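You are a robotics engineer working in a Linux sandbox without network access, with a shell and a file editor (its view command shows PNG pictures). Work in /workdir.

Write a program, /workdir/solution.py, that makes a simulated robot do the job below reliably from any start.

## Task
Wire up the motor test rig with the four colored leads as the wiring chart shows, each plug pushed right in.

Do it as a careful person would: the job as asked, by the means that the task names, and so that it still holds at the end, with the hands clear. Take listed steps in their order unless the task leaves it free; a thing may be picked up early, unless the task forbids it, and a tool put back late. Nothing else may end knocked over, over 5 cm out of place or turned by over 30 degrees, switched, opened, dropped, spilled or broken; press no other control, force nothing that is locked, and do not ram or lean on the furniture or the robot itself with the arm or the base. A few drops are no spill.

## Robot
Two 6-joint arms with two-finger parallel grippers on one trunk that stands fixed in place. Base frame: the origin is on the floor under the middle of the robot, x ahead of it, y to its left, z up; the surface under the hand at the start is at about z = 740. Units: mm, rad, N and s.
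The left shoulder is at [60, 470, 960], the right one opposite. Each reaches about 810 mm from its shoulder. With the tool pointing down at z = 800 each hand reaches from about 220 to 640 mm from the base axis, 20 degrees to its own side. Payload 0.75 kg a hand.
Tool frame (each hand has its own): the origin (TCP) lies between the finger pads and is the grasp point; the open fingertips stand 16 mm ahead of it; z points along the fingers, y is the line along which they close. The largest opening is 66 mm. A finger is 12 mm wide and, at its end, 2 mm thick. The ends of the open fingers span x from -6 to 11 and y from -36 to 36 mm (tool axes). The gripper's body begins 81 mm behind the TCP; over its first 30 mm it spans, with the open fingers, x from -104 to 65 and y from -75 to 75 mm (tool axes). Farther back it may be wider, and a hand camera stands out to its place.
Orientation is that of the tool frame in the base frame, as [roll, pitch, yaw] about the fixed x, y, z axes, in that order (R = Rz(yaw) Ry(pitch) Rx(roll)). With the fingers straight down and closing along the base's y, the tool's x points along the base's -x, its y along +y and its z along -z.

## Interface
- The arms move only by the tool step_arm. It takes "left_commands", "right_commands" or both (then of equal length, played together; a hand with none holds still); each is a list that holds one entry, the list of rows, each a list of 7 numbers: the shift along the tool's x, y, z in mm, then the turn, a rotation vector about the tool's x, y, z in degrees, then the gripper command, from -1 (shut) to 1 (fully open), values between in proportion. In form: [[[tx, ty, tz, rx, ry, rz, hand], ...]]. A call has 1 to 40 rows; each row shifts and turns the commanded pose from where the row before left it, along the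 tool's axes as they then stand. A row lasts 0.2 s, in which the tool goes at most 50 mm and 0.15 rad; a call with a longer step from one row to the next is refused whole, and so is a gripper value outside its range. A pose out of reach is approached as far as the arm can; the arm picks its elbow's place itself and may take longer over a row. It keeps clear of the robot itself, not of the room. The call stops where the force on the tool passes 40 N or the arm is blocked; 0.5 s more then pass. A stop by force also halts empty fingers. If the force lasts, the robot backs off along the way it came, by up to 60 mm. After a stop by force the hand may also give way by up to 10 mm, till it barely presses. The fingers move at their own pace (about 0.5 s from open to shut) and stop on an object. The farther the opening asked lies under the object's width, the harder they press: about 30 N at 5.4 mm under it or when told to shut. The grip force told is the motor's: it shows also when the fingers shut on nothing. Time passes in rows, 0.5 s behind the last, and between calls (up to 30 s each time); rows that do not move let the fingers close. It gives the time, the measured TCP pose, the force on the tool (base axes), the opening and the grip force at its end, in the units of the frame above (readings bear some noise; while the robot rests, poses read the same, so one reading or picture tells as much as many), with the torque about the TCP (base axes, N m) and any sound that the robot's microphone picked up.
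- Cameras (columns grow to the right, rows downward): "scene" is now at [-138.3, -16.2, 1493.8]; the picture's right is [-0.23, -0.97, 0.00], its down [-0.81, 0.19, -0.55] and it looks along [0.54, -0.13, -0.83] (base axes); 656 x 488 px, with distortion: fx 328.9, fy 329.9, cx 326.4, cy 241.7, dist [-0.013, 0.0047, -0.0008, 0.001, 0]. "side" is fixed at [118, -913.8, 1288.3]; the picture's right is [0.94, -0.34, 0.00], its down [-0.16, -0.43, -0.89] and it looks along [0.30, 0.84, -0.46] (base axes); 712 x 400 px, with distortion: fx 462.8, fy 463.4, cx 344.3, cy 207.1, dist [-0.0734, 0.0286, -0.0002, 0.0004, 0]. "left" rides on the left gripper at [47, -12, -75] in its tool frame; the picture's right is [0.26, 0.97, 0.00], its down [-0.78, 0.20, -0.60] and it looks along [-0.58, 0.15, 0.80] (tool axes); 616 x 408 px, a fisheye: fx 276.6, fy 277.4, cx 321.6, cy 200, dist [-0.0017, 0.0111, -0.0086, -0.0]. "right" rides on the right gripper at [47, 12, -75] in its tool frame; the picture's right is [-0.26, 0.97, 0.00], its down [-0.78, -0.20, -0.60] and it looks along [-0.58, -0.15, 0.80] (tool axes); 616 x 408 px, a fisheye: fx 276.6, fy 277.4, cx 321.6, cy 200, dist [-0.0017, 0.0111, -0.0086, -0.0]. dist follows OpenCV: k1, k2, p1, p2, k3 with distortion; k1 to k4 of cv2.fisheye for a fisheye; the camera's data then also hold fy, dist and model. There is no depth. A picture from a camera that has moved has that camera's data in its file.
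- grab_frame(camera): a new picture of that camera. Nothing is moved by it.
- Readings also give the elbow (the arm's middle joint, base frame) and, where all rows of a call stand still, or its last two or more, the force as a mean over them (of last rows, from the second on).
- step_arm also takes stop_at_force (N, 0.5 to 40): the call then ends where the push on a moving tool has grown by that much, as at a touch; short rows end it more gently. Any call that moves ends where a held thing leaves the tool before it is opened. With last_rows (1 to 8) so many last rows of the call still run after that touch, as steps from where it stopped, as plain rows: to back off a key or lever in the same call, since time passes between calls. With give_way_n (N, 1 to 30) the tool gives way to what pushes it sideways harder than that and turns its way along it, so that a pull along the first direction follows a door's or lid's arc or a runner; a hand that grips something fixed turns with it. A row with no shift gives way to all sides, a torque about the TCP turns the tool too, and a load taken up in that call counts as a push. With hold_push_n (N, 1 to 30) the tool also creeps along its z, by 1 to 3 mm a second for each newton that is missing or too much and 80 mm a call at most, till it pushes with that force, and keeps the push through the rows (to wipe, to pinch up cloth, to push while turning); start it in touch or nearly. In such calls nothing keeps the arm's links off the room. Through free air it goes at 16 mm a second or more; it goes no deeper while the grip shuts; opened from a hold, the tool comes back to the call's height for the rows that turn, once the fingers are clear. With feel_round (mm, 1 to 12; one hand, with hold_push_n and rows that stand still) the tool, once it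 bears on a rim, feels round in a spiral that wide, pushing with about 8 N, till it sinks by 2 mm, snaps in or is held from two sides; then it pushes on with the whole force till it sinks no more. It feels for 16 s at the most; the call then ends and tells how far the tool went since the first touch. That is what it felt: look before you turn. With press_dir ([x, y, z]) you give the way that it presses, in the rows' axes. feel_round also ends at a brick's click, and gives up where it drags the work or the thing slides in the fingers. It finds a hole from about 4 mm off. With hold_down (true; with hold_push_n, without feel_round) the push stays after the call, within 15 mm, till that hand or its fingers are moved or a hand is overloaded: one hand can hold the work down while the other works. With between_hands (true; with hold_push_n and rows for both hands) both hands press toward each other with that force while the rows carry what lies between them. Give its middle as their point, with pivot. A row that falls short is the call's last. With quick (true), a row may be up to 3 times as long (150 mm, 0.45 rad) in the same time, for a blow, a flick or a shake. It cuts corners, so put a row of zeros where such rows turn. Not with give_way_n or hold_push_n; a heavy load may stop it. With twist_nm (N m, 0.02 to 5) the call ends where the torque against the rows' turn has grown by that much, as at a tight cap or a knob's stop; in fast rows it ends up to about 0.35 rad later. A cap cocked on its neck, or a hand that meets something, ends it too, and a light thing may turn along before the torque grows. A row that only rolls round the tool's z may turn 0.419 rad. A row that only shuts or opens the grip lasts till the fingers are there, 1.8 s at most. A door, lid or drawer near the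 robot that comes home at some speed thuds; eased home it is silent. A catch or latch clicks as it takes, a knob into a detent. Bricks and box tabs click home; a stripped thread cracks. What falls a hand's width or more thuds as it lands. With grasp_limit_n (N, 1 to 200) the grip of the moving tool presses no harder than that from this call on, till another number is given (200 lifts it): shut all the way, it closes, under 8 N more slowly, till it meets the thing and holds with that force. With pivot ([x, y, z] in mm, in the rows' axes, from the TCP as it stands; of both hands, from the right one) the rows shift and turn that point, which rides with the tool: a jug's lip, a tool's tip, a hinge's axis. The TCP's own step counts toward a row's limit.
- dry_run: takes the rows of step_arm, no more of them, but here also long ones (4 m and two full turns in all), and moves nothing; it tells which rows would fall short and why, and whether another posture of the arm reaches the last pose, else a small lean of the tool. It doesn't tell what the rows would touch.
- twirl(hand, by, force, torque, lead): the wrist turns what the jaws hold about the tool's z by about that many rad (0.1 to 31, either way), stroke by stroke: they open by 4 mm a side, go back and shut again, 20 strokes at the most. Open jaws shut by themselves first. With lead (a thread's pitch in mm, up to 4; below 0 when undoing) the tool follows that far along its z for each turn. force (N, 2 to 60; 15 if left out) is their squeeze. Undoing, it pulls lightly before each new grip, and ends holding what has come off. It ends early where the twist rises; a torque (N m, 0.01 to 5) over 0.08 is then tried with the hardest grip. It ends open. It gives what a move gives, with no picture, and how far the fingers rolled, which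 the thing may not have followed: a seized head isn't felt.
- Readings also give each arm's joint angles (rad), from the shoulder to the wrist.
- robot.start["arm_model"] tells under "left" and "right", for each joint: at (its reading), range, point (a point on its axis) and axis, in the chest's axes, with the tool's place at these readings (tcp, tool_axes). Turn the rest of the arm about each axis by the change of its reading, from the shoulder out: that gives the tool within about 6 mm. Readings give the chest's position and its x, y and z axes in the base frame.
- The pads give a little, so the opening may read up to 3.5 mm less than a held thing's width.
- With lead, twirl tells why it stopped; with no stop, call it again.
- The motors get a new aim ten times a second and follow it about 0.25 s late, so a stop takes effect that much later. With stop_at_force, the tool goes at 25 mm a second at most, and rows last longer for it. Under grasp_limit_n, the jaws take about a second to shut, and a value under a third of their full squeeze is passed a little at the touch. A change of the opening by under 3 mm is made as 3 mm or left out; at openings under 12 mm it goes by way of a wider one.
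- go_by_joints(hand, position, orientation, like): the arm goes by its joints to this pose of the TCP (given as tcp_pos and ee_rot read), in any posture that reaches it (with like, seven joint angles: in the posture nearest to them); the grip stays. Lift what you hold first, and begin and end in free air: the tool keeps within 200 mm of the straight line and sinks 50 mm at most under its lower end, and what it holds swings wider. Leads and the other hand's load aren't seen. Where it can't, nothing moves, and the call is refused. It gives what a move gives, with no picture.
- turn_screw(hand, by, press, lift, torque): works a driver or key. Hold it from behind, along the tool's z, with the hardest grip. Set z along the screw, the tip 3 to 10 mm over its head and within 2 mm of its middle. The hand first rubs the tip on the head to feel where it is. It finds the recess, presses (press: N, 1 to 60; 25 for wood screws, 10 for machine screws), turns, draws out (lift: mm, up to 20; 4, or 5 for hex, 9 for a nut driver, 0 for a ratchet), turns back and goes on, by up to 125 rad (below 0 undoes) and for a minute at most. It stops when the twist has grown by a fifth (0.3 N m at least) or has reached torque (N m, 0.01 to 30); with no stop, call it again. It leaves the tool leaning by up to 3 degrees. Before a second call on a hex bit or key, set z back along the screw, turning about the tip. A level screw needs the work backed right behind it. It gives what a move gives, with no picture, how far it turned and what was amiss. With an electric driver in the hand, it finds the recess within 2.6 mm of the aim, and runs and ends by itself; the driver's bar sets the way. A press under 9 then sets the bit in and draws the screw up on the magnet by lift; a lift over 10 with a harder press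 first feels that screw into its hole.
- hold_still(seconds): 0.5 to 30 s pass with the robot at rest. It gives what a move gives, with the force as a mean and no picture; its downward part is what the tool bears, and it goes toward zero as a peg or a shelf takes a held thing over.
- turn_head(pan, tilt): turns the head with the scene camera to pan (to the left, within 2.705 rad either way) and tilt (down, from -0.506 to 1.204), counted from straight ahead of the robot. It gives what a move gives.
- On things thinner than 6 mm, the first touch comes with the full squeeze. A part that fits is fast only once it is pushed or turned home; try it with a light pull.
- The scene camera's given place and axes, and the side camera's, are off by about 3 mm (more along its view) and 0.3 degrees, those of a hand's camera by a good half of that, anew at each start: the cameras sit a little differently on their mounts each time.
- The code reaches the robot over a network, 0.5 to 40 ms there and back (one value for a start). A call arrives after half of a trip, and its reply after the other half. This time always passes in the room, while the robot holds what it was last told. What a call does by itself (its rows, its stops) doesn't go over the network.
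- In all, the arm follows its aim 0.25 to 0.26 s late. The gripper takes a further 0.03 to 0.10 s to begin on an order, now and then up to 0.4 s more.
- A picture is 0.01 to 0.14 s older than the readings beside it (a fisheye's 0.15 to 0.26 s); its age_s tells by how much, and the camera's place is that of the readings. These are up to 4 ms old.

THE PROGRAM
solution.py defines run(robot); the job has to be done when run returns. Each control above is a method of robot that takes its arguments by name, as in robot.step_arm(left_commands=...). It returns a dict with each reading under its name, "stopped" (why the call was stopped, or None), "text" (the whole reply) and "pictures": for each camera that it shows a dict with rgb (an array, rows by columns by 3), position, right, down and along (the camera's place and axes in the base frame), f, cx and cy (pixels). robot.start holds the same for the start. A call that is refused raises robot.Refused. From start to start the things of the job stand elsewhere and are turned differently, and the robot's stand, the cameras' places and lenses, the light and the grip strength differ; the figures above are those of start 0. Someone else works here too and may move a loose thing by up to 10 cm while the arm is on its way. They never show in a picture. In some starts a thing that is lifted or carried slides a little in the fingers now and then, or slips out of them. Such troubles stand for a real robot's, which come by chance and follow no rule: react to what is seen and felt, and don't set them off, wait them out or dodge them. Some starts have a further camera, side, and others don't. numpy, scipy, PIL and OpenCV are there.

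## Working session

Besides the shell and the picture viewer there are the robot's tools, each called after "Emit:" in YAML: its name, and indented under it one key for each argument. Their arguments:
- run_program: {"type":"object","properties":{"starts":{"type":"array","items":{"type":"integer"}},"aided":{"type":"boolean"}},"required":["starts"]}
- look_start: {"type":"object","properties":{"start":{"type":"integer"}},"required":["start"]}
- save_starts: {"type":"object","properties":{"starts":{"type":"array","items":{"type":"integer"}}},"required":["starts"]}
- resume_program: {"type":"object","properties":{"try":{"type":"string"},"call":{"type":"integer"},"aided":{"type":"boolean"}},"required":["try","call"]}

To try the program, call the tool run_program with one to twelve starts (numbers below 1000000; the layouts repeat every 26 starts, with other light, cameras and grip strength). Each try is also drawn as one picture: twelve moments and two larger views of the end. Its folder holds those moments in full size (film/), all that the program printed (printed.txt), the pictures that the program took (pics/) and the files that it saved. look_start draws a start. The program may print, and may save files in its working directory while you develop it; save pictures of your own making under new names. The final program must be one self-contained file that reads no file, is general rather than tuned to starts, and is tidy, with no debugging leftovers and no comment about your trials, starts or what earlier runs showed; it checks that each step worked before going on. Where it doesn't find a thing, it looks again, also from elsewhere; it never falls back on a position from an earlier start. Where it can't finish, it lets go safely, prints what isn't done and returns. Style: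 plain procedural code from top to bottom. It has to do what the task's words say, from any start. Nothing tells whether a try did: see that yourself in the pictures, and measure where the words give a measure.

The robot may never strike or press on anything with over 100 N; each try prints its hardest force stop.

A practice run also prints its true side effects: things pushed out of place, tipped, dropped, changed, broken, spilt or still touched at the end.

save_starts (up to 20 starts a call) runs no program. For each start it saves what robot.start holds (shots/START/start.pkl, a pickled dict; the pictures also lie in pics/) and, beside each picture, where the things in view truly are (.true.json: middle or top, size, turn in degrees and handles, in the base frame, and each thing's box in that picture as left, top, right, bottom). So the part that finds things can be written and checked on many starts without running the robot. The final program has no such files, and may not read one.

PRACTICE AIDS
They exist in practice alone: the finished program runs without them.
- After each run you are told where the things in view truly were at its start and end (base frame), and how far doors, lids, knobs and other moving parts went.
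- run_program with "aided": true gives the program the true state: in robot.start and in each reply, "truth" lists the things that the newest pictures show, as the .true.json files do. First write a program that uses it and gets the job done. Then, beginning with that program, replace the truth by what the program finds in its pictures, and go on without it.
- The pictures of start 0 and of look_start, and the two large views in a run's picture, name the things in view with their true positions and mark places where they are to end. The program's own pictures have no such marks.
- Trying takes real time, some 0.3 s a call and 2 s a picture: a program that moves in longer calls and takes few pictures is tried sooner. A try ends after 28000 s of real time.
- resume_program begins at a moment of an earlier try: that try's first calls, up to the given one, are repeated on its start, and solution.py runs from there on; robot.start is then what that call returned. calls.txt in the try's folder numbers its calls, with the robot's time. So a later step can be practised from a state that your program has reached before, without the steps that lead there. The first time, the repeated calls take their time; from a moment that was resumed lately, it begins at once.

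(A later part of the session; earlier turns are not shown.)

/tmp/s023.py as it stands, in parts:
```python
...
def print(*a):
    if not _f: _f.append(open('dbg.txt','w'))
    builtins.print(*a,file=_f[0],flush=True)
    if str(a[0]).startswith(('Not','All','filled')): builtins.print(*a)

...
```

```bash
cd /workdir && cat src/a_base.py src/b_arm.py
```

```text
"""Wires up the motor test rig as its wiring chart shows.

The head camera reads the chart and finds the three boxes and the loose plugs. Each plug is
taken by the hand that reaches it, or laid down for the other hand, aimed at its socket with
the hand's camera and pushed straight in till it snaps. Units: mm, rad and N.
"""
import functools
import itertools
from collections import Counter
from types import SimpleNamespace
import pickle  #D

import cv2
import numpy as np
from scipy.ndimage import gaussian_filter1d
from scipy.optimize import linear_sum_assignment
from scipy.sparse.csgraph import dijkstra
from scipy.spatial import cKDTree
from scipy.spatial.transform import Rotation
np.set_printoptions(precision=1, suppress=True, linewidth=200)  #D
LOG, TAG, NUDGES = [], [None], []  #D

TABLE = 740.0
UP = np.array([0, 0, 1.0])
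HANDS = {'left': 1, 'right': -1}
OTHER = {'left': 'right', 'right': 'left'}

MAT = np.array([0.85, 1, 0.84])   # the mat's red, green and blue in white light
# Weights of red, green and blue under which a thing is brighter than what surrounds it.
BRIGHT = np.array([0.3, 0.5, 0.2])
PALE = np.array([0, 0.5, 0.5])
TINT = {'red': np.array([0.7, -0.7, 0]), 'blue': np.array([-0.6, 0, 0.6]),
        'yellow': np.array([0.6, 0, -0.6]), 'black': -BRIGHT}
# By what shares a thin cable changes the mat's red, green and blue.
SHADE = {'red': np.array([0.05, -0.32, -0.34]), 'blue': np.array([-0.43, -0.34, -0.09]),
         'yellow': np.array([0.24, 0.04, -0.18]), 'black': np.array([-0.45, -0.42, -0.45])}
# What shares of the paper's red, green and blue the chart's wires take, and where they stand in their row.
INK = {'red': (0.39, 0.73, 0.77), 'blue': (0.7, 0.65, 0.47), 'yellow': (0.18, 0.29, 0.58), 'black': (0.8, 0.8, 0.84)}
TERMINALS = np.array([0, 0.093, 0.337, 0.433, 0.555, 0.652, 0.905, 1])

# A box's frame lies at the foot of the middle of its face: x into the box, y left, z up.
# The sockets are listed from left to right, as on the chart: y, radius and tint of the disc.
BOXES = {
    'supply': dict(half=65, foot=-0.5, top=108.8, height=112,
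                   sockets={'-': (22, 9.9, -BRIGHT), '+': (-22, 9.45, TINT['red'])}),
    'controller': dict(half=100, foot=1.0, top=82.2, height=98,
                       sockets={'IN+': (72, 9.45, TINT['red']), 'IN-': (28, 9.9, -BRIGHT),
                                'OUT A': (-28, 9.3, BRIGHT), 'OUT B': (-72, 9.3, BRIGHT)}),
    'motor': dict(half=65, foot=2.6, top=70.6, height=132,
                  sockets={'M1': (22, 9.4, PALE), 'M2': (-22, 9.4, PALE)}),
}
BOX_DEPTH = 130
SOCKET_HEIGHT = 40.0
SOCKETS = [(box, label) for box in BOXES for label in BOXES[box]['sockets']]

# A plug's frame lies in the middle of its square body, with x along the pin.
PLUG_HALF = 5.5
PLUG_FRONT = 15.0
PIN = 18.0
PIN_TIP = np.array([33.3, 0, -1.1])   # where the tip is in a held plug as the hand's camera measures it
LEAD = 305.0     # from plug to plug
SLACK = 280.0    # from the table under a plug that is in to the other plug
SURE = 0.8       # the score from which a shape in the overview is taken to be a plug
# The roll and pitch that its cable can give a loose plug.
LEANS = ((0, 0), (0.55, 0.05), (-0.55, 0.05), (0, 0.3), (0.55, 0.3), (-0.55, 0.3))
# Shapes seen from above, as pairs of patches: a weight, the rear and front, the near and far side.
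PLUG_SHAPE = ((1, -14, 14, -9, 5.5), (-0.5, -22, 20, 9, 13), (-0.4, 19, 30, -9, 6),
              (0.3, -36, -17, -9, 2.5), (-0.2, -40, -22, 5, 9))
CABLE_SHAPE = ((1, -13, 13, -9, 2), (-1, -16, 16, 5, 10))

# The edges of a finger that its hand's camera sees, from the pad: two ends and the outward direction.
FINGER_EDGES = np.array([[(9.55, 4.15, 11.6), (14.55, 14.85, -13.1), (1, 1, 0)],
                         [(6.7, 0, 16.1), (0.3, -0.1, 15.95), (0, -1, 0)],
                         [(-2.9, 0.45, 10.4), (-14.45, 3.65, -21.4), (0, -1, 0)]])

JOINT_STIFFNESS = np.array([148, 230, 350, 65, 200, 10.0])   # N m per rad
# By how much each joint's command leads it once it moves backward or forward, with the arm drawn in.
JOINT_LEAD = np.array([[-3, 7.5, -6.5, -2, -5, -2], [3, 18.5, 6.5, 2, 1, 2]]) * 1e-3
LEAD_SPREAD = np.array([1.5, 7, 3, 2, 2, 2]) * 1e-3
TRUNK = (170, 875)   # how far forward and up the robot's own body reaches
HEEL = np.array([9, 0, 16.0])   # the edge of the fingertips that is lowest when they tilt forward
OPEN = 26.0      # opening of the fingers around a plug
HELD = 10.0      # opening read with a plug between the fingers
HOVER = 115.0    # distance from which a plug is first looked at
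OVER_SOCKET = np.array([-50, 0, 125.0])   # place of the hand from which it sees a box's face


# ---------------------------------------------------------------- geometry

def rot(vector):
    return Rotation.from_rotvec(vector).as_matrix()


def rot_y(angle):
    c, s = np.cos(angle), np.sin(angle)
    return np.array([[c, 0, s], [0, 1, 0], [-s, 0, c]])


def rot_z(angle):
    c, s = np.cos(angle), np.sin(angle)
    return np.array([[c, -s, 0], [s, c, 0], [0, 0, 1]])


def rotvec(R):
    return Rotation.from_matrix(R).as_rotvec()


def heading_of(R):
    return np.arctan2(R[1, 0], R[0, 0])


def wrap(angle):
    return (angle + np.pi) % (2 * np.pi) - np.pi


def unit(v):
    return v / (np.linalg.norm(v, axis=-1, keepdims=True) + 1e-9)


def ramp(value, low, high):
    return np.clip((value - low) / (high - low), 0, 1)


def grid(xs, ys, zs):
    return np.array(list(itertools.product(xs, ys, zs)), float)


def tool_axes(heading, tilt, roll=0.0):
    """Fingers down, then tilted forward, rolled about the forward line and turned to heading."""
    c, s = np.cos(roll), np.sin(roll)
    return rot_z(heading) @ np.array([[1, 0, 0], [0, c, -s], [0, s, c]]) @ rot_y(np.pi - tilt)


def tool_angles(R):
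    heading, roll, pitch = Rotation.from_matrix(R @ rot_y(np.pi)).as_euler('ZXY')
    return np.array([heading, -pitch, roll])


def socket_offset(socket):
    return np.array([0, BOXES[socket[0]]['sockets'][socket[1]][0], SOCKET_HEIGHT])


def socket_pose(rig, socket):
    p, R = rig.boxes[socket[0]]
    return p + R @ socket_offset(socket), R


def free_sockets(rig, colour):
    return [socket for socket in rig.wiring[colour] if socket not in rig.filled]


def blocks_of(rig):
    """The boxes, the supply's knob and the plugs that are in: a box's name and two corners in its frame."""
    blocks = [(name, (0, -b['half'], 0), (BOX_DEPTH, b['half'], b['height'])) for name, b in BOXES.items()]
    blocks.append(('supply', (-12, -52, 80), (0, -28, 104)))
    return blocks + [(s[0], socket_offset(s) - (45, 6, 6), socket_offset(s) + (0, 6, 6)) for s in rig.filled]


def finger_points(opening, side):
    """Points on the outline of one finger, in the tool's frame."""
    points = []
    for up in np.linspace(0, 96, 9):
        wide = min(5 + 0.38 * up, 27)
        inner, outer = opening / 2 + 0.11 * up, opening / 2 + min(2 + 0.5 * up, 30)
        points += [grid([2.5 - wide, 2.5, 2.5 + wide], [side * inner], [17 - up]),
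                   grid([2.5 - 0.7 * wide, 2.5, 2.5 + 0.7 * wide], [side * outer], [17 - up])]
    return np.vstack(points)


HAND_POINTS = np.vstack([
    finger_points(OPEN, 1), finger_points(OPEN, -1),
    grid([-30, 30], np.linspace(-75, 75, 9), [-81]),
    grid(np.linspace(-115, -40, 5), [-22, 0, 22], [-85]),
    grid([45, 65], [-22, 0, 22], [-65])])
WRIST_POINTS = np.vstack([
    grid([-30, 30], np.linspace(-75, 75, 7), [-110]),
    grid(np.linspace(-115, -40, 4), [-22, 22], [-140]),
    grid([-30, 30], [-30, 30], [-140, -170, -200, -230])])
HAND_CORNERS = np.vstack([grid([-30, 30], [-75, 75], [-85]), grid([65], [-22, 22], [-85])])
HAND_AND_PLUG_POINTS = np.vstack([HAND_POINTS, grid([-34, -20, 25], [0], [12, 34])])


# ---------------------------------------------------------------- the arms

def make_arm(start, hand):
    model = start['arm_model'][hand]
    points = np.array(model['point'] + [model['tcp']]) @ np.array(start['chest axes'])
    shoulder, elbow, wrist, tcp = points[[1, 3, 5, 7]] + start['chest position']
    return SimpleNamespace(
        shoulder=shoulder, links=np.linalg.norm([elbow - shoulder, wrist - elbow, tcp - wrist], axis=1),
        lead=JOINT_LEAD.copy(), command=None, camera=None, grip=1.0, parked=False)


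def joints_for(arm, p, R):
    """Waist, shoulder, elbow, forearm roll, wrist pitch and wrist roll for a pose of the tool."""
    upper, fore, tool = arm.links
    w = p - tool * R[:, 2] - arm.shoulder
    waist = np.arctan2(w[1], w[0])
    elbow = np.arccos(np.clip((w @ w - upper ** 2 - fore ** 2) / (2 * upper * fore), -1, 1))
    shoulder = (np.arctan2(np.hypot(w[0], w[1]), w[2])
                - np.arctan2(fore * np.sin(elbow), upper + fore * np.cos(elbow)))
    M = (rot_z(waist) @ rot_y(shoulder + elbow)).T @ R
    return np.array([waist, shoulder, elbow, np.arctan2(M[1, 2], M[0, 2]),
                     np.arccos(np.clip(M[2, 2], -1, 1)), np.arctan2(M[2, 1], -M[2, 0])])


def pose_for(arm, q):
    upper = rot_z(q[0]) @ rot_y(q[1])
    fore = upper @ rot_y(q[2])
    tool = fore @ rot_z(q[3]) @ rot_y(q[4]) @ rot_z(q[5])
    return arm.shoulder + arm.links @ np.array([upper[:, 2], fore[:, 2], tool[:, 2]]), tool


def leads_at(arm, q):
    """The joints' leads in a posture: the shoulder's sag and friction grow as the arm reaches out."""
    out = arm.links[:2] @ np.sin([q[1], q[1] + q[2]])
    return arm.lead - np.outer([87e-6 * out, 17e-6 * out], np.eye(6)[1])


def spring_for(arm, q, force):
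    """By how much the joints' commands have to be wound up for a force at the tool."""
    levers = np.array([pose_for(arm, q + d)[0] - pose_for(arm, q)[0] for d in 1e-5 * np.eye(6)]) * 100
    return levers @ force / JOINT_STIFFNESS


def pressing(arm, p, R, force):
    """The command with which the tool, held at this pose, presses with about this force."""
    q = joints_for(arm, p, R)
    leads, spring = leads_at(arm, q), spring_for(arm, q, force)
    return pose_for(arm, q + spring + np.clip(np.mean(leads, 0) + spring, *leads))


def leeway(arm, p, R):
    """How far a pose is from the arm's limits, its singular postures and the trunk; below 0 it won't do."""
    q = joints_for(arm, p, R)
    reach = np.linalg.norm(p - arm.links[2] * R[:, 2] - arm.shoulder)
    off_trunk = ((p + HAND_CORNERS @ R.T)[:, ::2] - TRUNK).max(1).min()
    return min((arm.links[0] + arm.links[1] - 14 - reach) / 100, (reach - 190) / 100, off_trunk / 100,
               1.35 - q[1], q[4] - 0.2, 2.0 - q[4], max(1.6 - abs(q[3]), -0.01), 2.1 - abs(q[3]), 2.9 - abs(q[5]))


def clearance(rig, p, R, points=HAND_POINTS):
    """Distance from the hand to the things of the rig and to the chart behind it."""
    blocks = blocks_of(rig) + [('controller', (210, -250, 0), (400, 250, 400))]
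    placed = points @ R.T + p
    local = {name: (placed - at) @ axes for name, (at, axes) in rig.boxes.items()}
    least = np.inf
    for name, low, high in blocks:
        out = np.maximum(low - local[name], local[name] - high)
        inside = np.minimum(out.max(1), 0)
        least = min(least, (np.linalg.norm(np.maximum(out, 0), axis=1) + inside).min())
    return least


def body_of(arm, p, R):
    """Points on the hand, the wrist and the forearm for a pose of the tool."""
    q = joints_for(arm, p, R)
    fore = rot_z(q[0]) @ rot_y(q[1] + q[2])
    forearm = grid([-25, 25], [-25, 25], np.linspace(0, -arm.links[1], 8)) @ fore.T - arm.links[2] * R[:, 2]
    return p + np.vstack([np.vstack([HAND_POINTS, WRIST_POINTS]) @ R.T, forearm])


def measured(bot, hand):
    return (np.array(bot.reply[hand + '_tcp_pos'], float),
            Rotation.from_euler('xyz', bot.reply[hand + '_ee_rot']).as_matrix())


def force_on(bot, hand):
    return np.array(bot.reply.get(hand + '_mean force', bot.reply[hand + '_contact_force']))


def holds_plug(bot, hand):
    return bot.arms[hand].grip < -0.9 and bot.reply[hand + '_opening'] > HELD - 3


def note(bot, reply):
    bot.reply = reply
    bot.snaps += 'snap' in reply['text']
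    bot.pops += 'pop' in reply['text']


def send(bot, hand, poses, still=0, step=35.0, **options):
    """Commands the tool through the poses, then rests; False if the robot stopped on the way."""
    arm = bot.arms[hand]
    arm.parked = False
    track = [arm.command]
    for p, R in poses:
        p0, R0 = track[-1]
        turn = rotvec(R0.T @ R)
        n = int(np.ceil(max(np.linalg.norm(p - p0) / step, np.linalg.norm(turn) / 0.13, 0.5)))
        track += [(p0 + (p - p0) * i / n, R0 @ rot(turn * i / n)) for i in range(1, n + 1)]
    track += [track[-1]] * still
    for first in range(0, len(track) - 1, 40):
        part = track[first:first + 41]
        rows = [np.r_[(p - p0) @ R0, np.degrees(rotvec(R0.T @ R)), arm.grip].tolist()
                for (p0, R0), (p, R) in zip(part, part[1:])]
        note(bot, bot.robot.step_arm(**{hand + '_commands': [rows]}, **options))
        arm.command = part[-1]
        extra = [l for l in bot.reply['text'].split('\n') if not l.startswith(('left', 'right', 'chest', 'head ', 't:', 'stops so'))]  #D
        if extra: print('   !', hand, round(bot.reply['t']), [e[:200] for e in extra])  #D
        if bot.reply['stopped']:
            arm.command = measured(bot, hand)
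            return False
    return True


def set_fingers(bot, hand, opening):
    bot.arms[hand].grip = opening / 33 - 1
    return send(bot, hand, [], still=4)


def nudge(bot, hand, p, R, free=True, still=0):
    """A short, exact move: each joint's command leads by what its friction takes, as learnt in free air."""
    arm = bot.arms[hand]
    now, goal = joints_for(arm, *measured(bot, hand)), joints_for(arm, p, R)
    way, (low, high) = wrap(goal - now), leads_at(arm, goal)
    resting = np.clip(wrap(joints_for(arm, *arm.command) - now), 0.85 * low + 0.15 * high, 0.15 * low + 0.85 * high)
    lead = np.where(way > 0.001, high, np.where(way < -0.001, low, resting))
    done = send(bot, hand, [pose_for(arm, goal + lead)], still, step=20)
    if done and free:
        short = wrap(goal - joints_for(arm, *measured(bot, hand)))
        usual = np.clip(short, -0.015, 0.015)
        change = arm.lead - JOINT_LEAD + usual * (np.abs(way) > 0.001) * np.where([way < 0, way > 0], 0.75, 0.5)
        bias = np.clip(np.mean(change, 0), -0.016, 0.016)
        spread = np.clip((change[1] - change[0]) / 2, -LEAD_SPREAD, LEAD_SPREAD)
        arm.lead = JOINT_LEAD + bias + np.outer([-1, 1], spread)
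        # What friction can't explain is a command that the robot has cut short at the end of its reach.
        arm.command = pose_for(arm, goal + lead - (short - usual) - (np.mean(change, 0) - bias))
    NUDGES.append((hand, free, way, wrap(goal - joints_for(arm, *measured(bot, hand))), measured(bot, hand)[0] - p, arm.lead - JOINT_LEAD))  #D
    return done


def settle(bot, hand, p, R, within=1.5, tries=3):
    for _ in range(tries):
        if not nudge(bot, hand, p, R):
            return False
        miss = measured(bot, hand)[0] - p
        if np.linalg.norm(miss / within) < 1:
            break
    return np.linalg.norm(miss) < 12


def touch_down(bot, hand, p, R, doubt):
    """Lowers the fingertips till they touch, which is expected near p and at most doubt above it."""
    if not (settle(bot, hand, p + (doubt + 4) * UP, R, 2) and nudge(bot, hand, p + doubt * UP, R, still=2)):
        return False
    bearing = min(force_on(bot, hand)[2], 5)
    for height in np.arange(doubt - 2.5, -24, -2.5):
        if not nudge(bot, hand, p + height * UP, R, free=False, still=2):
            return False
        if measured(bot, hand)[0][2] > p[2] + height + 1.2 and force_on(bot, hand)[2] > bearing + 3:
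            break
    print('   down', measured(bot, hand)[0] - p, height, force_on(bot, hand), round(bearing, 1))  #D
    return True


def press_through(bot, hand, poses, force):
    """Leads the tool through close-set poses while it presses with a force."""
    arm = bot.arms[hand]
    track = np.array([joints_for(arm, *pose) for pose in poses])
    low, high = leads_at(arm, track[0])
    leads = (high + low) / 2 + (high - low) / 2 * np.tanh(np.diff(track, axis=0) / 0.0006)
    aims = track + np.vstack([leads[:1], leads]) + spring_for(arm, track[0], force)
    return send(bot, hand, [pose_for(arm, aim) for aim in aims], step=45)


def path_through(stations):
    """Close-set poses through stations given as x, y, z, heading, tilt and roll."""
    poses = []
    for a, b in zip(stations, stations[1:]):
        n = int(np.ceil(max(np.linalg.norm((b - a)[:3]) / 32, np.linalg.norm((b - a)[3:]) / 0.11) - 0.01))
        poses += [(s[:3], tool_axes(*s[3:])) for s in np.linspace(a, b, n + 1)[1:]]
    return poses


def travel(bot, rig, hand, p, R):
    """Goes to a pose in free air by the lowest way that keeps off the boxes and the arm's limits."""
    arm = bot.arms[hand]
    points = HAND_AND_PLUG_POINTS if holds_plug(bot, hand) else HAND_POINTS
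    other = cKDTree(body_of(bot.arms[OTHER[hand]], *measured(bot, OTHER[hand])))

    def station(p, R):
        angles, waist = tool_angles(R), joints_for(arm, p, R)[0]
        return np.r_[p, waist + wrap(angles[0] - waist), angles[1:]]

    def margin(p, R):
        apart = other.query(body_of(arm, p, R))[0].min()
        return min(leeway(arm, p, R) + 0.05, (clearance(rig, p, R, points) - 18) / 100, (apart - 50) / 100)

    begin, end = station(*arm.command), station(p, R)
    enough = min(0, margin(*arm.command), margin(p, R)) - 0.01
    best = None
    for height, tilt in itertools.product((85, 130, 185, 240), (None, 0.15, 0.0, 0.4)):
        over = np.array([begin, end])
        over[:, 2] = np.maximum(over[:, 2], TABLE + height)
        middle = [] if tilt is None else [np.r_[np.mean(over, 0)[:4], tilt, 0]]
        poses = path_through([begin, over[0], *middle, over[1], end]) or [(p, R)]
        worst = min(margin(*pose) for pose in poses)
        if best is None or worst > best[0]:
            best = worst, poses
        if worst >= enough:
            break
    if best[0] < enough or height > 130 or tilt is not None: print('   path', hand, round(best[0], 2), round(enough, 2), height, tilt)  #D
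    return send(bot, hand, best[1])


def park(bot, rig, hand):
    """Takes the hand out of the head camera's view and out of the other hand's way."""
    arm = bot.arms[hand]
    if arm.parked:
        return
    pose = np.array([290, 430 * HANDS[hand], 1000.0]), tool_axes(0, 0.1)
    if rig.boxes:
        arm.parked = travel(bot, rig, hand, *pose)
    else:
        arm.parked = send(bot, hand, [pose], step=45)
```

```bash
cd /workdir && ls runs | tail -40 && grep -n "socket moved" runs/047_start131/dbg.txt | head -50
```

```text
040_start41
040_start45
040_start47
040_start49
041_start27
041_start28
041_start30
041_start31
041_start37
041_start39
041_start42
041_start43
041_start44
041_start46
041_start50
041_start51
042_start52
042_start53
042_start54
042_start55
042_start56
042_start57
042_start58
042_start59
042_start60
042_start61
042_start62
042_start64
047_start106
047_start114
047_start116
047_start118
047_start122
047_start131
047_start138
047_start145
047_start152
047_start159
047_start56
047_start64
24:   socket moved [-0.  -2.6 -0.2] 1.0 tip [-26.5  -0.4  36.3] 0.8 at [-70.5  -8.2   0.9]
25:   socket moved [-0.3  1.  -0.2] 0.98 tip [-26.6  -0.4  36.4] 0.75 at [-20.5  -7.1   4.1]
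26:   socket moved [0.  0.1 0.1] 0.99 tip [-26.7  -0.3  36.5] 0.79 at [-8.9 -0.7 -1.5]
49:   socket moved [-1.7 -2.   1.2] 1.0 tip [-27.7   0.3  34.1] 0.93 at [-70.3 -11.5  -4.5]
50:   socket moved [-2.2  0.4 -1.1] 0.98 tip [-28.1   0.3  34.4] 0.96 at [-18.8  -3.2   1.3]
51:   socket moved [-0.5 -0.3 -0.8] 0.99 tip [-28.7   0.3  34.8] 0.91 at [-4.3  0.3  0.2]
77:   socket moved [ 5.4 -2.3 -0.9] 1.0 tip [-31.3  -0.5  31.1] 0.75 at [-76.2  14.3  -0.8]
78:   socket moved [-0.9  0.6  1.6] 0.85 tip [-31.5  -0.5  31.3] 0.91 at [-21.4   3.3  -1.3]
79:   socket moved [-0.2 -0.   0.4] 0.93 tip [-31.7  -0.5  31.4] 0.92 at [-6.5 -0.7 -0.2]
105:   socket moved [ 7.6 -3.5  2.1] 0.9 tip [-32.2  -0.1  31.9] 0.95 at [-75.3  16.   -2.2]
106:   socket moved [-2.7  1.5 -0.2] 0.78 tip [-32.6  -0.4  31.4] 0.95 at [-18.8   2.    1.1]
107:   socket moved [-3.1  1.2  0.9] 0.92 tip [-32.9  -0.4  31.4] 0.91 at [-4.8 -0.7 -1.3]
139:   socket moved [-1.4 -2.2  0.8] 0.97 tip [-31.7  -0.   36.2] 0.69 at [-66.6 -10.3  -6.5]
140:   socket moved [-0.5 -2.2  0. ] 1.0 tip [-31.7  -0.   36.2] 1 at [-21.5  -3.1   0.7]
141:   socket moved [ 0.2  0.4 -0.3] 1.0 tip [-31.7  -0.   36.2] 1 at [-9.  -1.6 -1.1]
164:   socket moved [ 6.6 -2.5 -1.5] 1.0 tip [-30.6   0.2  32.4] 0.75 at [-76.6  14.4  -2.1]
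165:   socket moved [-2.4  0.4  1.4] 1.0 tip [-30.6   0.2  32.4] 1 at [-19.8   3.8  -1.6]
166:   socket moved [-0.4  0.   0.2] 1.0 tip [-30.6   0.2  32.4] 1 at [-7.5  0.6 -0. ]
187:   socket moved [ 5.7 -1.8 -1.4] 1.0 tip [-28.    0.4  31.2] 0.8 at [-78.7  16.1   0.8]
188:   socket moved [-1.8  0.2  1.5] 1.0 tip [-28.    0.4  31.2] 1 at [-20.5   2.5  -1.3]
189:   socket moved [-0.5 -0.1  0.5] 1.0 tip [-28.    0.4  31.2] 1 at [-7.5 -0.2 -1.2]
216:   socket moved [-0.4 -2.1  1.6] 0.91 tip [-17.2  -1.   36.6] 0.57 at [-76.5 -13.2  -7.2]
217:   socket moved [-3.7 -1.1 -1.1] 0.81 tip [-17.2  -1.   36.6] 1 at [-18.6  -1.9   0.9]
218:   socket moved [-0.1  0.2 -0.9] 0.97 tip [-17.2  -1.   36.6] 1 at [-8.1  0.1 -1.9]
244:   socket moved [-18.7  -0.8   8.2] 0.26 tip [-26.8   0.4  35.1] 0.53 at [-64.2 -11.4   6.9]
245:   socket moved [-2.8 -1.9  2. ] 0.53 tip [-26.2   0.1  30.7] 0.43 at [-72.4 -11.3   1. ]
246:   socket moved [-1.  -0.4  1.2] 0.87 tip [-26.3   0.4  30.7] 0.53 at [-70.3 -23.2  -1.6]
247:   socket moved [-3.8  0.2 -1.8] 0.71 tip [-26.3   0.4  30.7] 1 at [-17.8  -0.8   1.9]
248:   socket moved [-0.1 -0.3 -0.6] 0.74 tip [-26.3   0.4  30.7] 1 at [-7.1 -0.1  0.6]
345:   socket moved [ 7.6 -6.1 -1.2] 1.0 tip [-30.6   0.1  27.4] 0.95 at [-78.4  19.4  -0.6]
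346:   socket moved [-2.8  0.1  0.9] 0.87 tip [-30.7   0.   27.2] 0.93 at [-18.2   3.5  -1.3]
347:   socket moved [-0.4  0.2  0.3] 1.0 tip [-30.5   0.   27.1] 0.93 at [-7.3  1.1  1.8]
371:   socket moved [ 5.6 -2.9 -1.1] 1.0 tip [-32.9   0.2  18.6] 0.93 at [-81.2  16.5  10.9]
372:   socket moved [-6.2  3.3  4.8] 0.84 tip [-32.9   0.3  19.2] 0.9 at [-15.9   1.7  -6.5]
373:   socket moved [ 0.1 -0.2  0. ] 0.86 tip [-33.1   0.   20.3] 0.86 at [-9.4 -3.6 -6.5]
375:   socket moved [-0.2  0.1 -0.2] 0.81 tip [-33.    0.   19.3] 0.9 at [-8.5 -0.6  0.3]
402:   socket moved [-0.9 -2.   1.8] 0.9 tip [-32.2  -1.1  41.3] 0.46 at [-60.8  -9.1  -3.6]
403:   socket moved [-3.5  0.1 -1. ] 0.96 tip [-32.2  -1.1  41.3] 1 at [-18.6  -3.7   2. ]
404:   socket moved [-0.2 -0.6 -0.5] 0.93 tip [-32.2  -1.1  41.3] 1 at [-8.  -0.  -1.5]
```

```bash
cd /workdir && cat > hq.py <<'E'
import glob,re,sys
import numpy as np
rows=[]
for f in sorted(sum([glob.glob('runs/%s_start*/dbg.txt'%r) for r in sys.argv[1:]],[])):
    L=open(f).read().split('\n'); cur=None
    for i,l in enumerate(L):
        if l.startswith('=='):
            cur=dict(f=f,head=l[:22],tips=[],feeds=0,offaim=0,pushes=[],res=None,tilt=None,way='')
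            rows.append(cur)
        if cur is None: continue
        m=re.search(r'tilt ([\d.]+)',l)
        if l.startswith(' plan') and m: cur['tilt']=float(m.group(1))
        m=re.search(r'tip \[(.*?)\] ([\d.]+) at',l)
        if m: cur['tips'].append((np.array(m.group(1).split(),float),float(m.group(2))))
        if l.startswith('     in '): cur['feeds']+=1
        if 'in the way' in l: cur['way']=l.strip()
        if l.startswith('RESULT'): cur['res']=l[7:]
R=[r for r in rows if r['tips']]
print(len(R), sum(r['res'].startswith('in') for r in R if r['res']))
import collections
for r in R:
    t,s=r['tips'][0]
    ang=np.degrees(np.arctan2(t[2]-11,-t[0]+0))
    r['x']=t[0];r['z']=t[2];r['s']=s
for key,edges in (('s',[0,0.5,0.6,0.7,0.8,0.9,1.01]),('x',[-50,-35,-32,-28,-26,-24,-20,0]),('z',[0,18,22,26,30,34,38,42,60])):
    print(key)
    for a,b in zip(edges,edges[1:]):
        S=[r for r in R if a<=r[key]<b]
        print('  ',a,b,len(S),'ok',sum(bool(r['res']) and r['res'].startswith('in') for r in S),'first feed',sum(bool(r['res']) and r['res'].startswith('in') and r['feeds']==1 for r in S))
for r in R:
    if not(r['res'] and r['res'].startswith('in')) or r['feeds']>2: print(r['f'][5:-8],r['head'],r['tilt'],r['tips'][0],r['feeds'],r['res'],r['way'])
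E
python hq.py 040 041 042 047
```

```text
384 373
s
   0 0.5 1 ok 1 first feed 1
   0.5 0.6 4 ok 2 first feed 1
   0.6 0.7 21 ok 21 first feed 17
   0.7 0.8 166 ok 162 first feed 157
   0.8 0.9 103 ok 100 first feed 98
   0.9 1.01 89 ok 87 first feed 83
x
   -50 -35 6 ok 5 first feed 5
   -35 -32 61 ok 59 first feed 54
   -32 -28 247 ok 242 first feed 236
   -28 -26 49 ok 49 first feed 47
   -26 -24 12 ok 12 first feed 12
   -24 -20 6 ok 4 first feed 3
   -20 0 3 ok 2 first feed 0
z
   0 18 0 ok 0 first feed 0
   18 22 10 ok 9 first feed 7
   22 26 26 ok 25 first feed 23
   26 30 105 ok 103 first feed 101
   30 34 171 ok 165 first feed 160
   34 38 56 ok 55 first feed 51
   38 42 15 ok 15 first feed 14
   42 60 1 ok 1 first feed 1
040_start26 == yellow 428 [(array( 0.35 (array([-31.8,   0.4,  28.3]), 0.79) 3 in M2 
041_start27 == black 602 [(array([ 0.45 (array([-29.8,   0.3,  31.9]), 0.81) 2 not in True 
041_start50 == yellow 678 [(array( 0.45 (array([-29.4,  -0.3,  32.8]), 0.77) 2 doubt M2 
042_start53 == red 142 [(array([37 0.45 (array([-33.3,  -0. ,  30.9]), 0.92) 2 not in True 
042_start57 == yellow 703 [(array( 0.45 (array([-35.6,  -0.9,  21.9]), 0.79) 1 not in True 
042_start60 == blue 204 [(array([3 0.45 (array([-31.2,   0.2,  29.7]), 0.77) 1 doubt M1 
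042_start64 == yellow 350 [(array( 0.35 (array([-34.2,   0.1,  23.7]), 0.87) 2 not in True 
042_start64 == yellow 563 [(array( 0.35 (array([-31.5,   0.1,  24.6]), 0.93) 3 in M2 
047_start122 == yellow 634 [(array( 0.45 (array([-23.3,  -0.2,  31.2]), 0.97) 2 not in True 
047_start131 == black 593 [(array([ 0.45 (array([-30.6,   0.2,  32.4]), 0.75) 2 not in True 
047_start131 == black 792 [(array([ 0.62 (array([-17.2,  -1. ,  36.6]), 0.57) 2 not in True 
047_start138 == black 781 [(array([ 0.55 (array([-18.4,  -0.7,  35.2]), 0.6) 3 in IN- 
047_start64 == blue 104 [(array([  0.45 (array([-31.3,  -0.3,  29.3]), 0.89) 1 doubt M1 
047_start64 == blue 470 [(array([  0.45 (array([-21.2,   1.8,  33. ]), 0.57) 1 doubt OUT B in the way {'red': 58}
```

```bash
cd /workdir && sed -n 205,275p runs/047_start131/dbg.txt | cut -c1-220
```

```text
RESULT not in True
   down [0.4 0.  1.2] -0.5 [-0.7 -0.2  7.3] 2.3
 box controller [499.2 -82.2 740. ] -10 0.83
== black 792 [(array([420., -74.]), -30, 1.12)]
 plan left [420.  -74.  745.5] -30 tilt 0.62 False ('controller', 'IN-') -0.15 5.4
   table black ['[410.8 -71.6 747.8] -29 m2.97 s1.00 r0.0 p-0.00', '[415.5 -74.2 747.5] -28 m2.52 s0.73 r0.0 p0.31', '[431.8 -81.9 730.8] -29 m2.49 s0.65 r0.6 p0.07']
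   table black ['[409.4 -71.7 747.8] -29 m2.99 s0.96 r0.0 p0.00', '[415.8 -75.2 747.7] -27 m2.64 s0.79 r0.0 p0.33', '[416.5 -74.3 744.9] -31 m2.50 s0.60 r0.6 p0.09']
   table black ['[415.5 -75.5 747.6] -26 m2.60 s0.77 r0.0 p0.30', '[417.3 -74.9 745.2] -31 m2.46 s0.58 r0.6 p0.09', '[414.8 -73.6 748.7] -30 m2.30 s0.47 r0.6 p0.23']
   down [ 0.9 -2.  -1.1] -7.0 [-5.   8.7  5.5] 1.7
   grip 9.9 33.1 [ 0.9 -2.5  0.8] [-3.8  8.3  2.2]
   box IN- [-5.4 -0.4  2.1] [0.1 1.6 1. ] 0.85
   socket moved [-0.4 -2.1  1.6] 0.91 tip [-17.2  -1.   36.6] 0.57 at [-76.5 -13.2  -7.2]
   socket moved [-3.7 -1.1 -1.1] 0.81 tip [-17.2  -1.   36.6] 1 at [-18.6  -1.9   0.9]
   socket moved [-0.1  0.2 -0.9] 0.97 tip [-17.2  -1.   36.6] 1 at [-8.1  0.1 -1.9]
     in [0. 0.] [-0.1  0.9  0.4] 0.6:-4 0.8:-5 [ 0.8 -0.9 -2.3] T [0.4 1.  9.6] y1 p27 box[557 -92]-10
     push 5 [ 0.6  0.8 -1.4] [-2.  -2.1 -5.4] T [-0.2  2.5 11.1] y0 p28 box[557 -92]-10
     push 7 [ 1.1  1.2 -1.4] [-5.6 -0.1 -4.8] T [-0.5  2.5 11.5] y0 p29 box[557 -92]-10
     push 7 [ 2.3  5.  -2.6] [-8.3  4.2 -6.4] T [-0.3  7.3 12.3] y1 p33 box[557 -92]-10
     push 9 [ 3.7  6.5 -3.4] [-8.6  0.8 -4.2] T [ 0.3  8.2 14.1] y0 p37 box[557 -92]-10
     push 9 [ 5.2  7.1 -4.3] [-8.2 -2.5 -7.3] T [-0.5  8.2 14.3] y1 p40 box[557 -92]-11
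   down [1.8 1.  3.6] -1.5 [-7.4 -4.7  5.5] 2.3
   hold 0.7 62 [2.3 0.8 3.1] [-1.3 -1.5 25.6] 0.55
     push 7 [11.8  9.4 -0.8] [-7.4  1.2 -6.2] T [-0.1  7.8 21.3] y2 p48 box[559 -91]-12
     push 7 [13.6  9.6 -2.2] [-7.1 -0.2 -1.5] T [ 0.3  7.8 21.6] y1 p52 box[559 -91]-12
     push 7 [13.8  9.6 -1.3] [-4.9  1.6 -5.6] T [-0.2  8.1 23. ] y2 p53 box[559 -91]-12
     push 9 [14.7 10.9 -1. ] [-6.  -2.  -3.2] T [-0.2  9.3 24.6] y2 p55 box[559 -91]-12
     push 11 [16.5 11.5 -1.2] [-12.2   2.4  -3.5] T [ 0.2 10.6 25.4] y2 p58 box[559 -91]-12
     push 11 [18.9 12.  -1.9] [-9.1  0.1 -1.7] T [-0.1 10.9 25.7] y2 p63 box[559 -91]-12
     push 11 [20.  12.2 -1.4] [-17.8   6.   -1.4] T [ 0.1 10.1 27.2] y2 p65 box[559 -91]-12
     push 11 [21.9 11.8 -1.5] [-12.9   3.3   1.7] T [-0.3 10.3 27.8] y2 p68 box[559 -91]-12
     push 11 [22.3 11.9 -2.1] [-13.3   1.9  -1.2] T [ 0.2 10.5 28. ] y2 p69 box[559 -91]-12
     push 13 [22.7 12.1 -1.9] [-17.4   5.3  -2.4] T [-0.3 10.5 28.2] y2 p70 box[559 -91]-12
     push 15 [24.6 11.6 -1.2] [-15.4   2.2  -2.4] T [ 0.8 10.  29.5] y3 p72 box[559 -91]-12
     push 15 [25.5 11.5 -0.6] [-20.7   6.3  -1.8] T [ 1.3 10.2 30.7] y3 p73 box[559 -91]-12
     push 17 [26.7 10.7 -0.2] [-25.8   5.9   3. ] T [-1.   8.8 31.1] y2 p76 box[560 -91]-12
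     push 17 [27.6 10.5 -0.8] [-21.2   5.7  -1.3] T [-1.   9.  31.3] y2 p78 box[560 -91]-12
     push -5 [21.3  3.6  0. ] [-4.4  5.6  2.9] T [-6.8  2.4 32.3] y0 p78 box[560 -91]-12
     push -7 [12.2 -1.3 -2.6] [-3.4  4.1  2.1] T [-16.   -2.6  29.3] y0 p78 box[560 -91]-12
   box IN- [-1.7  2.8  1.8] [-0.1  2.  -0.9] 0.84
   socket moved [-18.7  -0.8   8.2] 0.26 tip [-26.8   0.4  35.1] 0.53 at [-64.2 -11.4   6.9]
   socket moved [-2.8 -1.9  2. ] 0.53 tip [-26.2   0.1  30.7] 0.43 at [-72.4 -11.3   1. ]
   socket moved [-1.  -0.4  1.2] 0.87 tip [-26.3   0.4  30.7] 0.53 at [-70.3 -23.2  -1.6]
   socket moved [-3.8  0.2 -1.8] 0.71 tip [-26.3   0.4  30.7] 1 at [-17.8  -0.8   1.9]
   socket moved [-0.1 -0.3 -0.6] 0.74 tip [-26.3   0.4  30.7] 1 at [-7.1 -0.1  0.6]
     in [0. 0.] [-4.4 -0.7  0. ] 0.7:-0 2.4:-1 4.7:-1 6.3:-1 8.4:-1 9.9:-2 11.7:-2 [11.7 -0.7 -1.4] T [-8.3 -1.4 29. ] y0 p64 box[560 -91]-12
   down [1.6 1.1 6.2] 1.0 [ 2.9 -0.4  5.1] 1.1
   hold 1.6 61 [1.7 1.  5.9] [ 5.1  1.5 24.7] 0.75
     push 7 [20.1  7.4  2.2] [-14.4  11.2   2. ] T [-1.2  6.6 32.2] y1 p65 box[560 -91]-12
     push 7 [22.2  6.1  1.6] [-17.3   9.    1.5] T [-0.5  6.  32.8] y1 p68 box[560 -91]-12
     push 7 [22.9  4.5  3.3] [-17.8   9.    2.4] T [-0.5  3.8 34. ] y0 p69 box[560 -91]-12
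     push 9 [23.6  3.9  4.3] [-17.2   5.7   1.6] T [-0.3  3.2 36.4] y1 p71 box[560 -91]-12
     push 11 [25.3  3.3  5.9] [-20.7   8.    2.6] T [-0.1  2.4 37.7] y1 p73 box[560 -91]-12
     push 11 [26.9  2.   6.3] [-21.1   6.3   2.7] T [-1.   1.8 39.2] y2 p77 box[560 -91]-12
     push 11 [27.   1.   6.8] [-21.6   7.2   2.3] T [-0.8  0.7 40.2] y1 p77 box[560 -91]-12
     push 13 [28.3  0.6  8.1] [-23.6   8.    2.9] T [-1.1 -0.1 41.5] y1 p80 box[560 -91]-12
     push 13 [28.9 -0.5  7.7] [-27.4  10.7   5.1] T [-1.6 -0.2 41.6] y0 p81 box[560 -91]-12
     push 15 [29.6 -1.   7.3] [-31.1  13.3   6.8] T [-1.4 -1.2 41.6] y0 p81 box[560 -91]-12
     push -5 [22.8 -7.6 -1.9] [-10.3   9.1   1.1] T [-7.2 -7.5 32.6] y0 p81 box[560 -91]-12
     push -7 [ 13.5 -14.1  -3. ] [-7.9  8.5  2.3] T [-17.2 -13.7  30.6] y0 p81 box[560 -91]-12
RESULT not in True
 box supply [470.8  95.7 740. ] 3 0.81
== black 1056 [(array([490., -24.]), 50, 1.17)]
RESULT no approach
== black 1064 [(array([490., -24.]), 50, 1.17)]
RESULT no approach
== black 1068 [(array([488., -24.]), 50, 1.16)]
 plan right [440.  -46.  745.5] -20 tilt 0.4 False None (array([ 410. , -100. ,  745.5]), -20) 7.0
   cable black ['[434.  -50.  745.5] -20 s0.78', '[459.  -33.  745.5] -100 s0.54']
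   cable black ['[435.  -50.  745.5] -20 s0.84', '[459.  -31.  745.5] -110 s0.18']
   cable black ['[434.  -49.  745.5] -20 s0.84', '[466.  -51.  745.5] 10 s0.30']
   down [ 1.1  2.2 -2.5] -7.0 [-2.8 -2.6  7.4] 2.3
```

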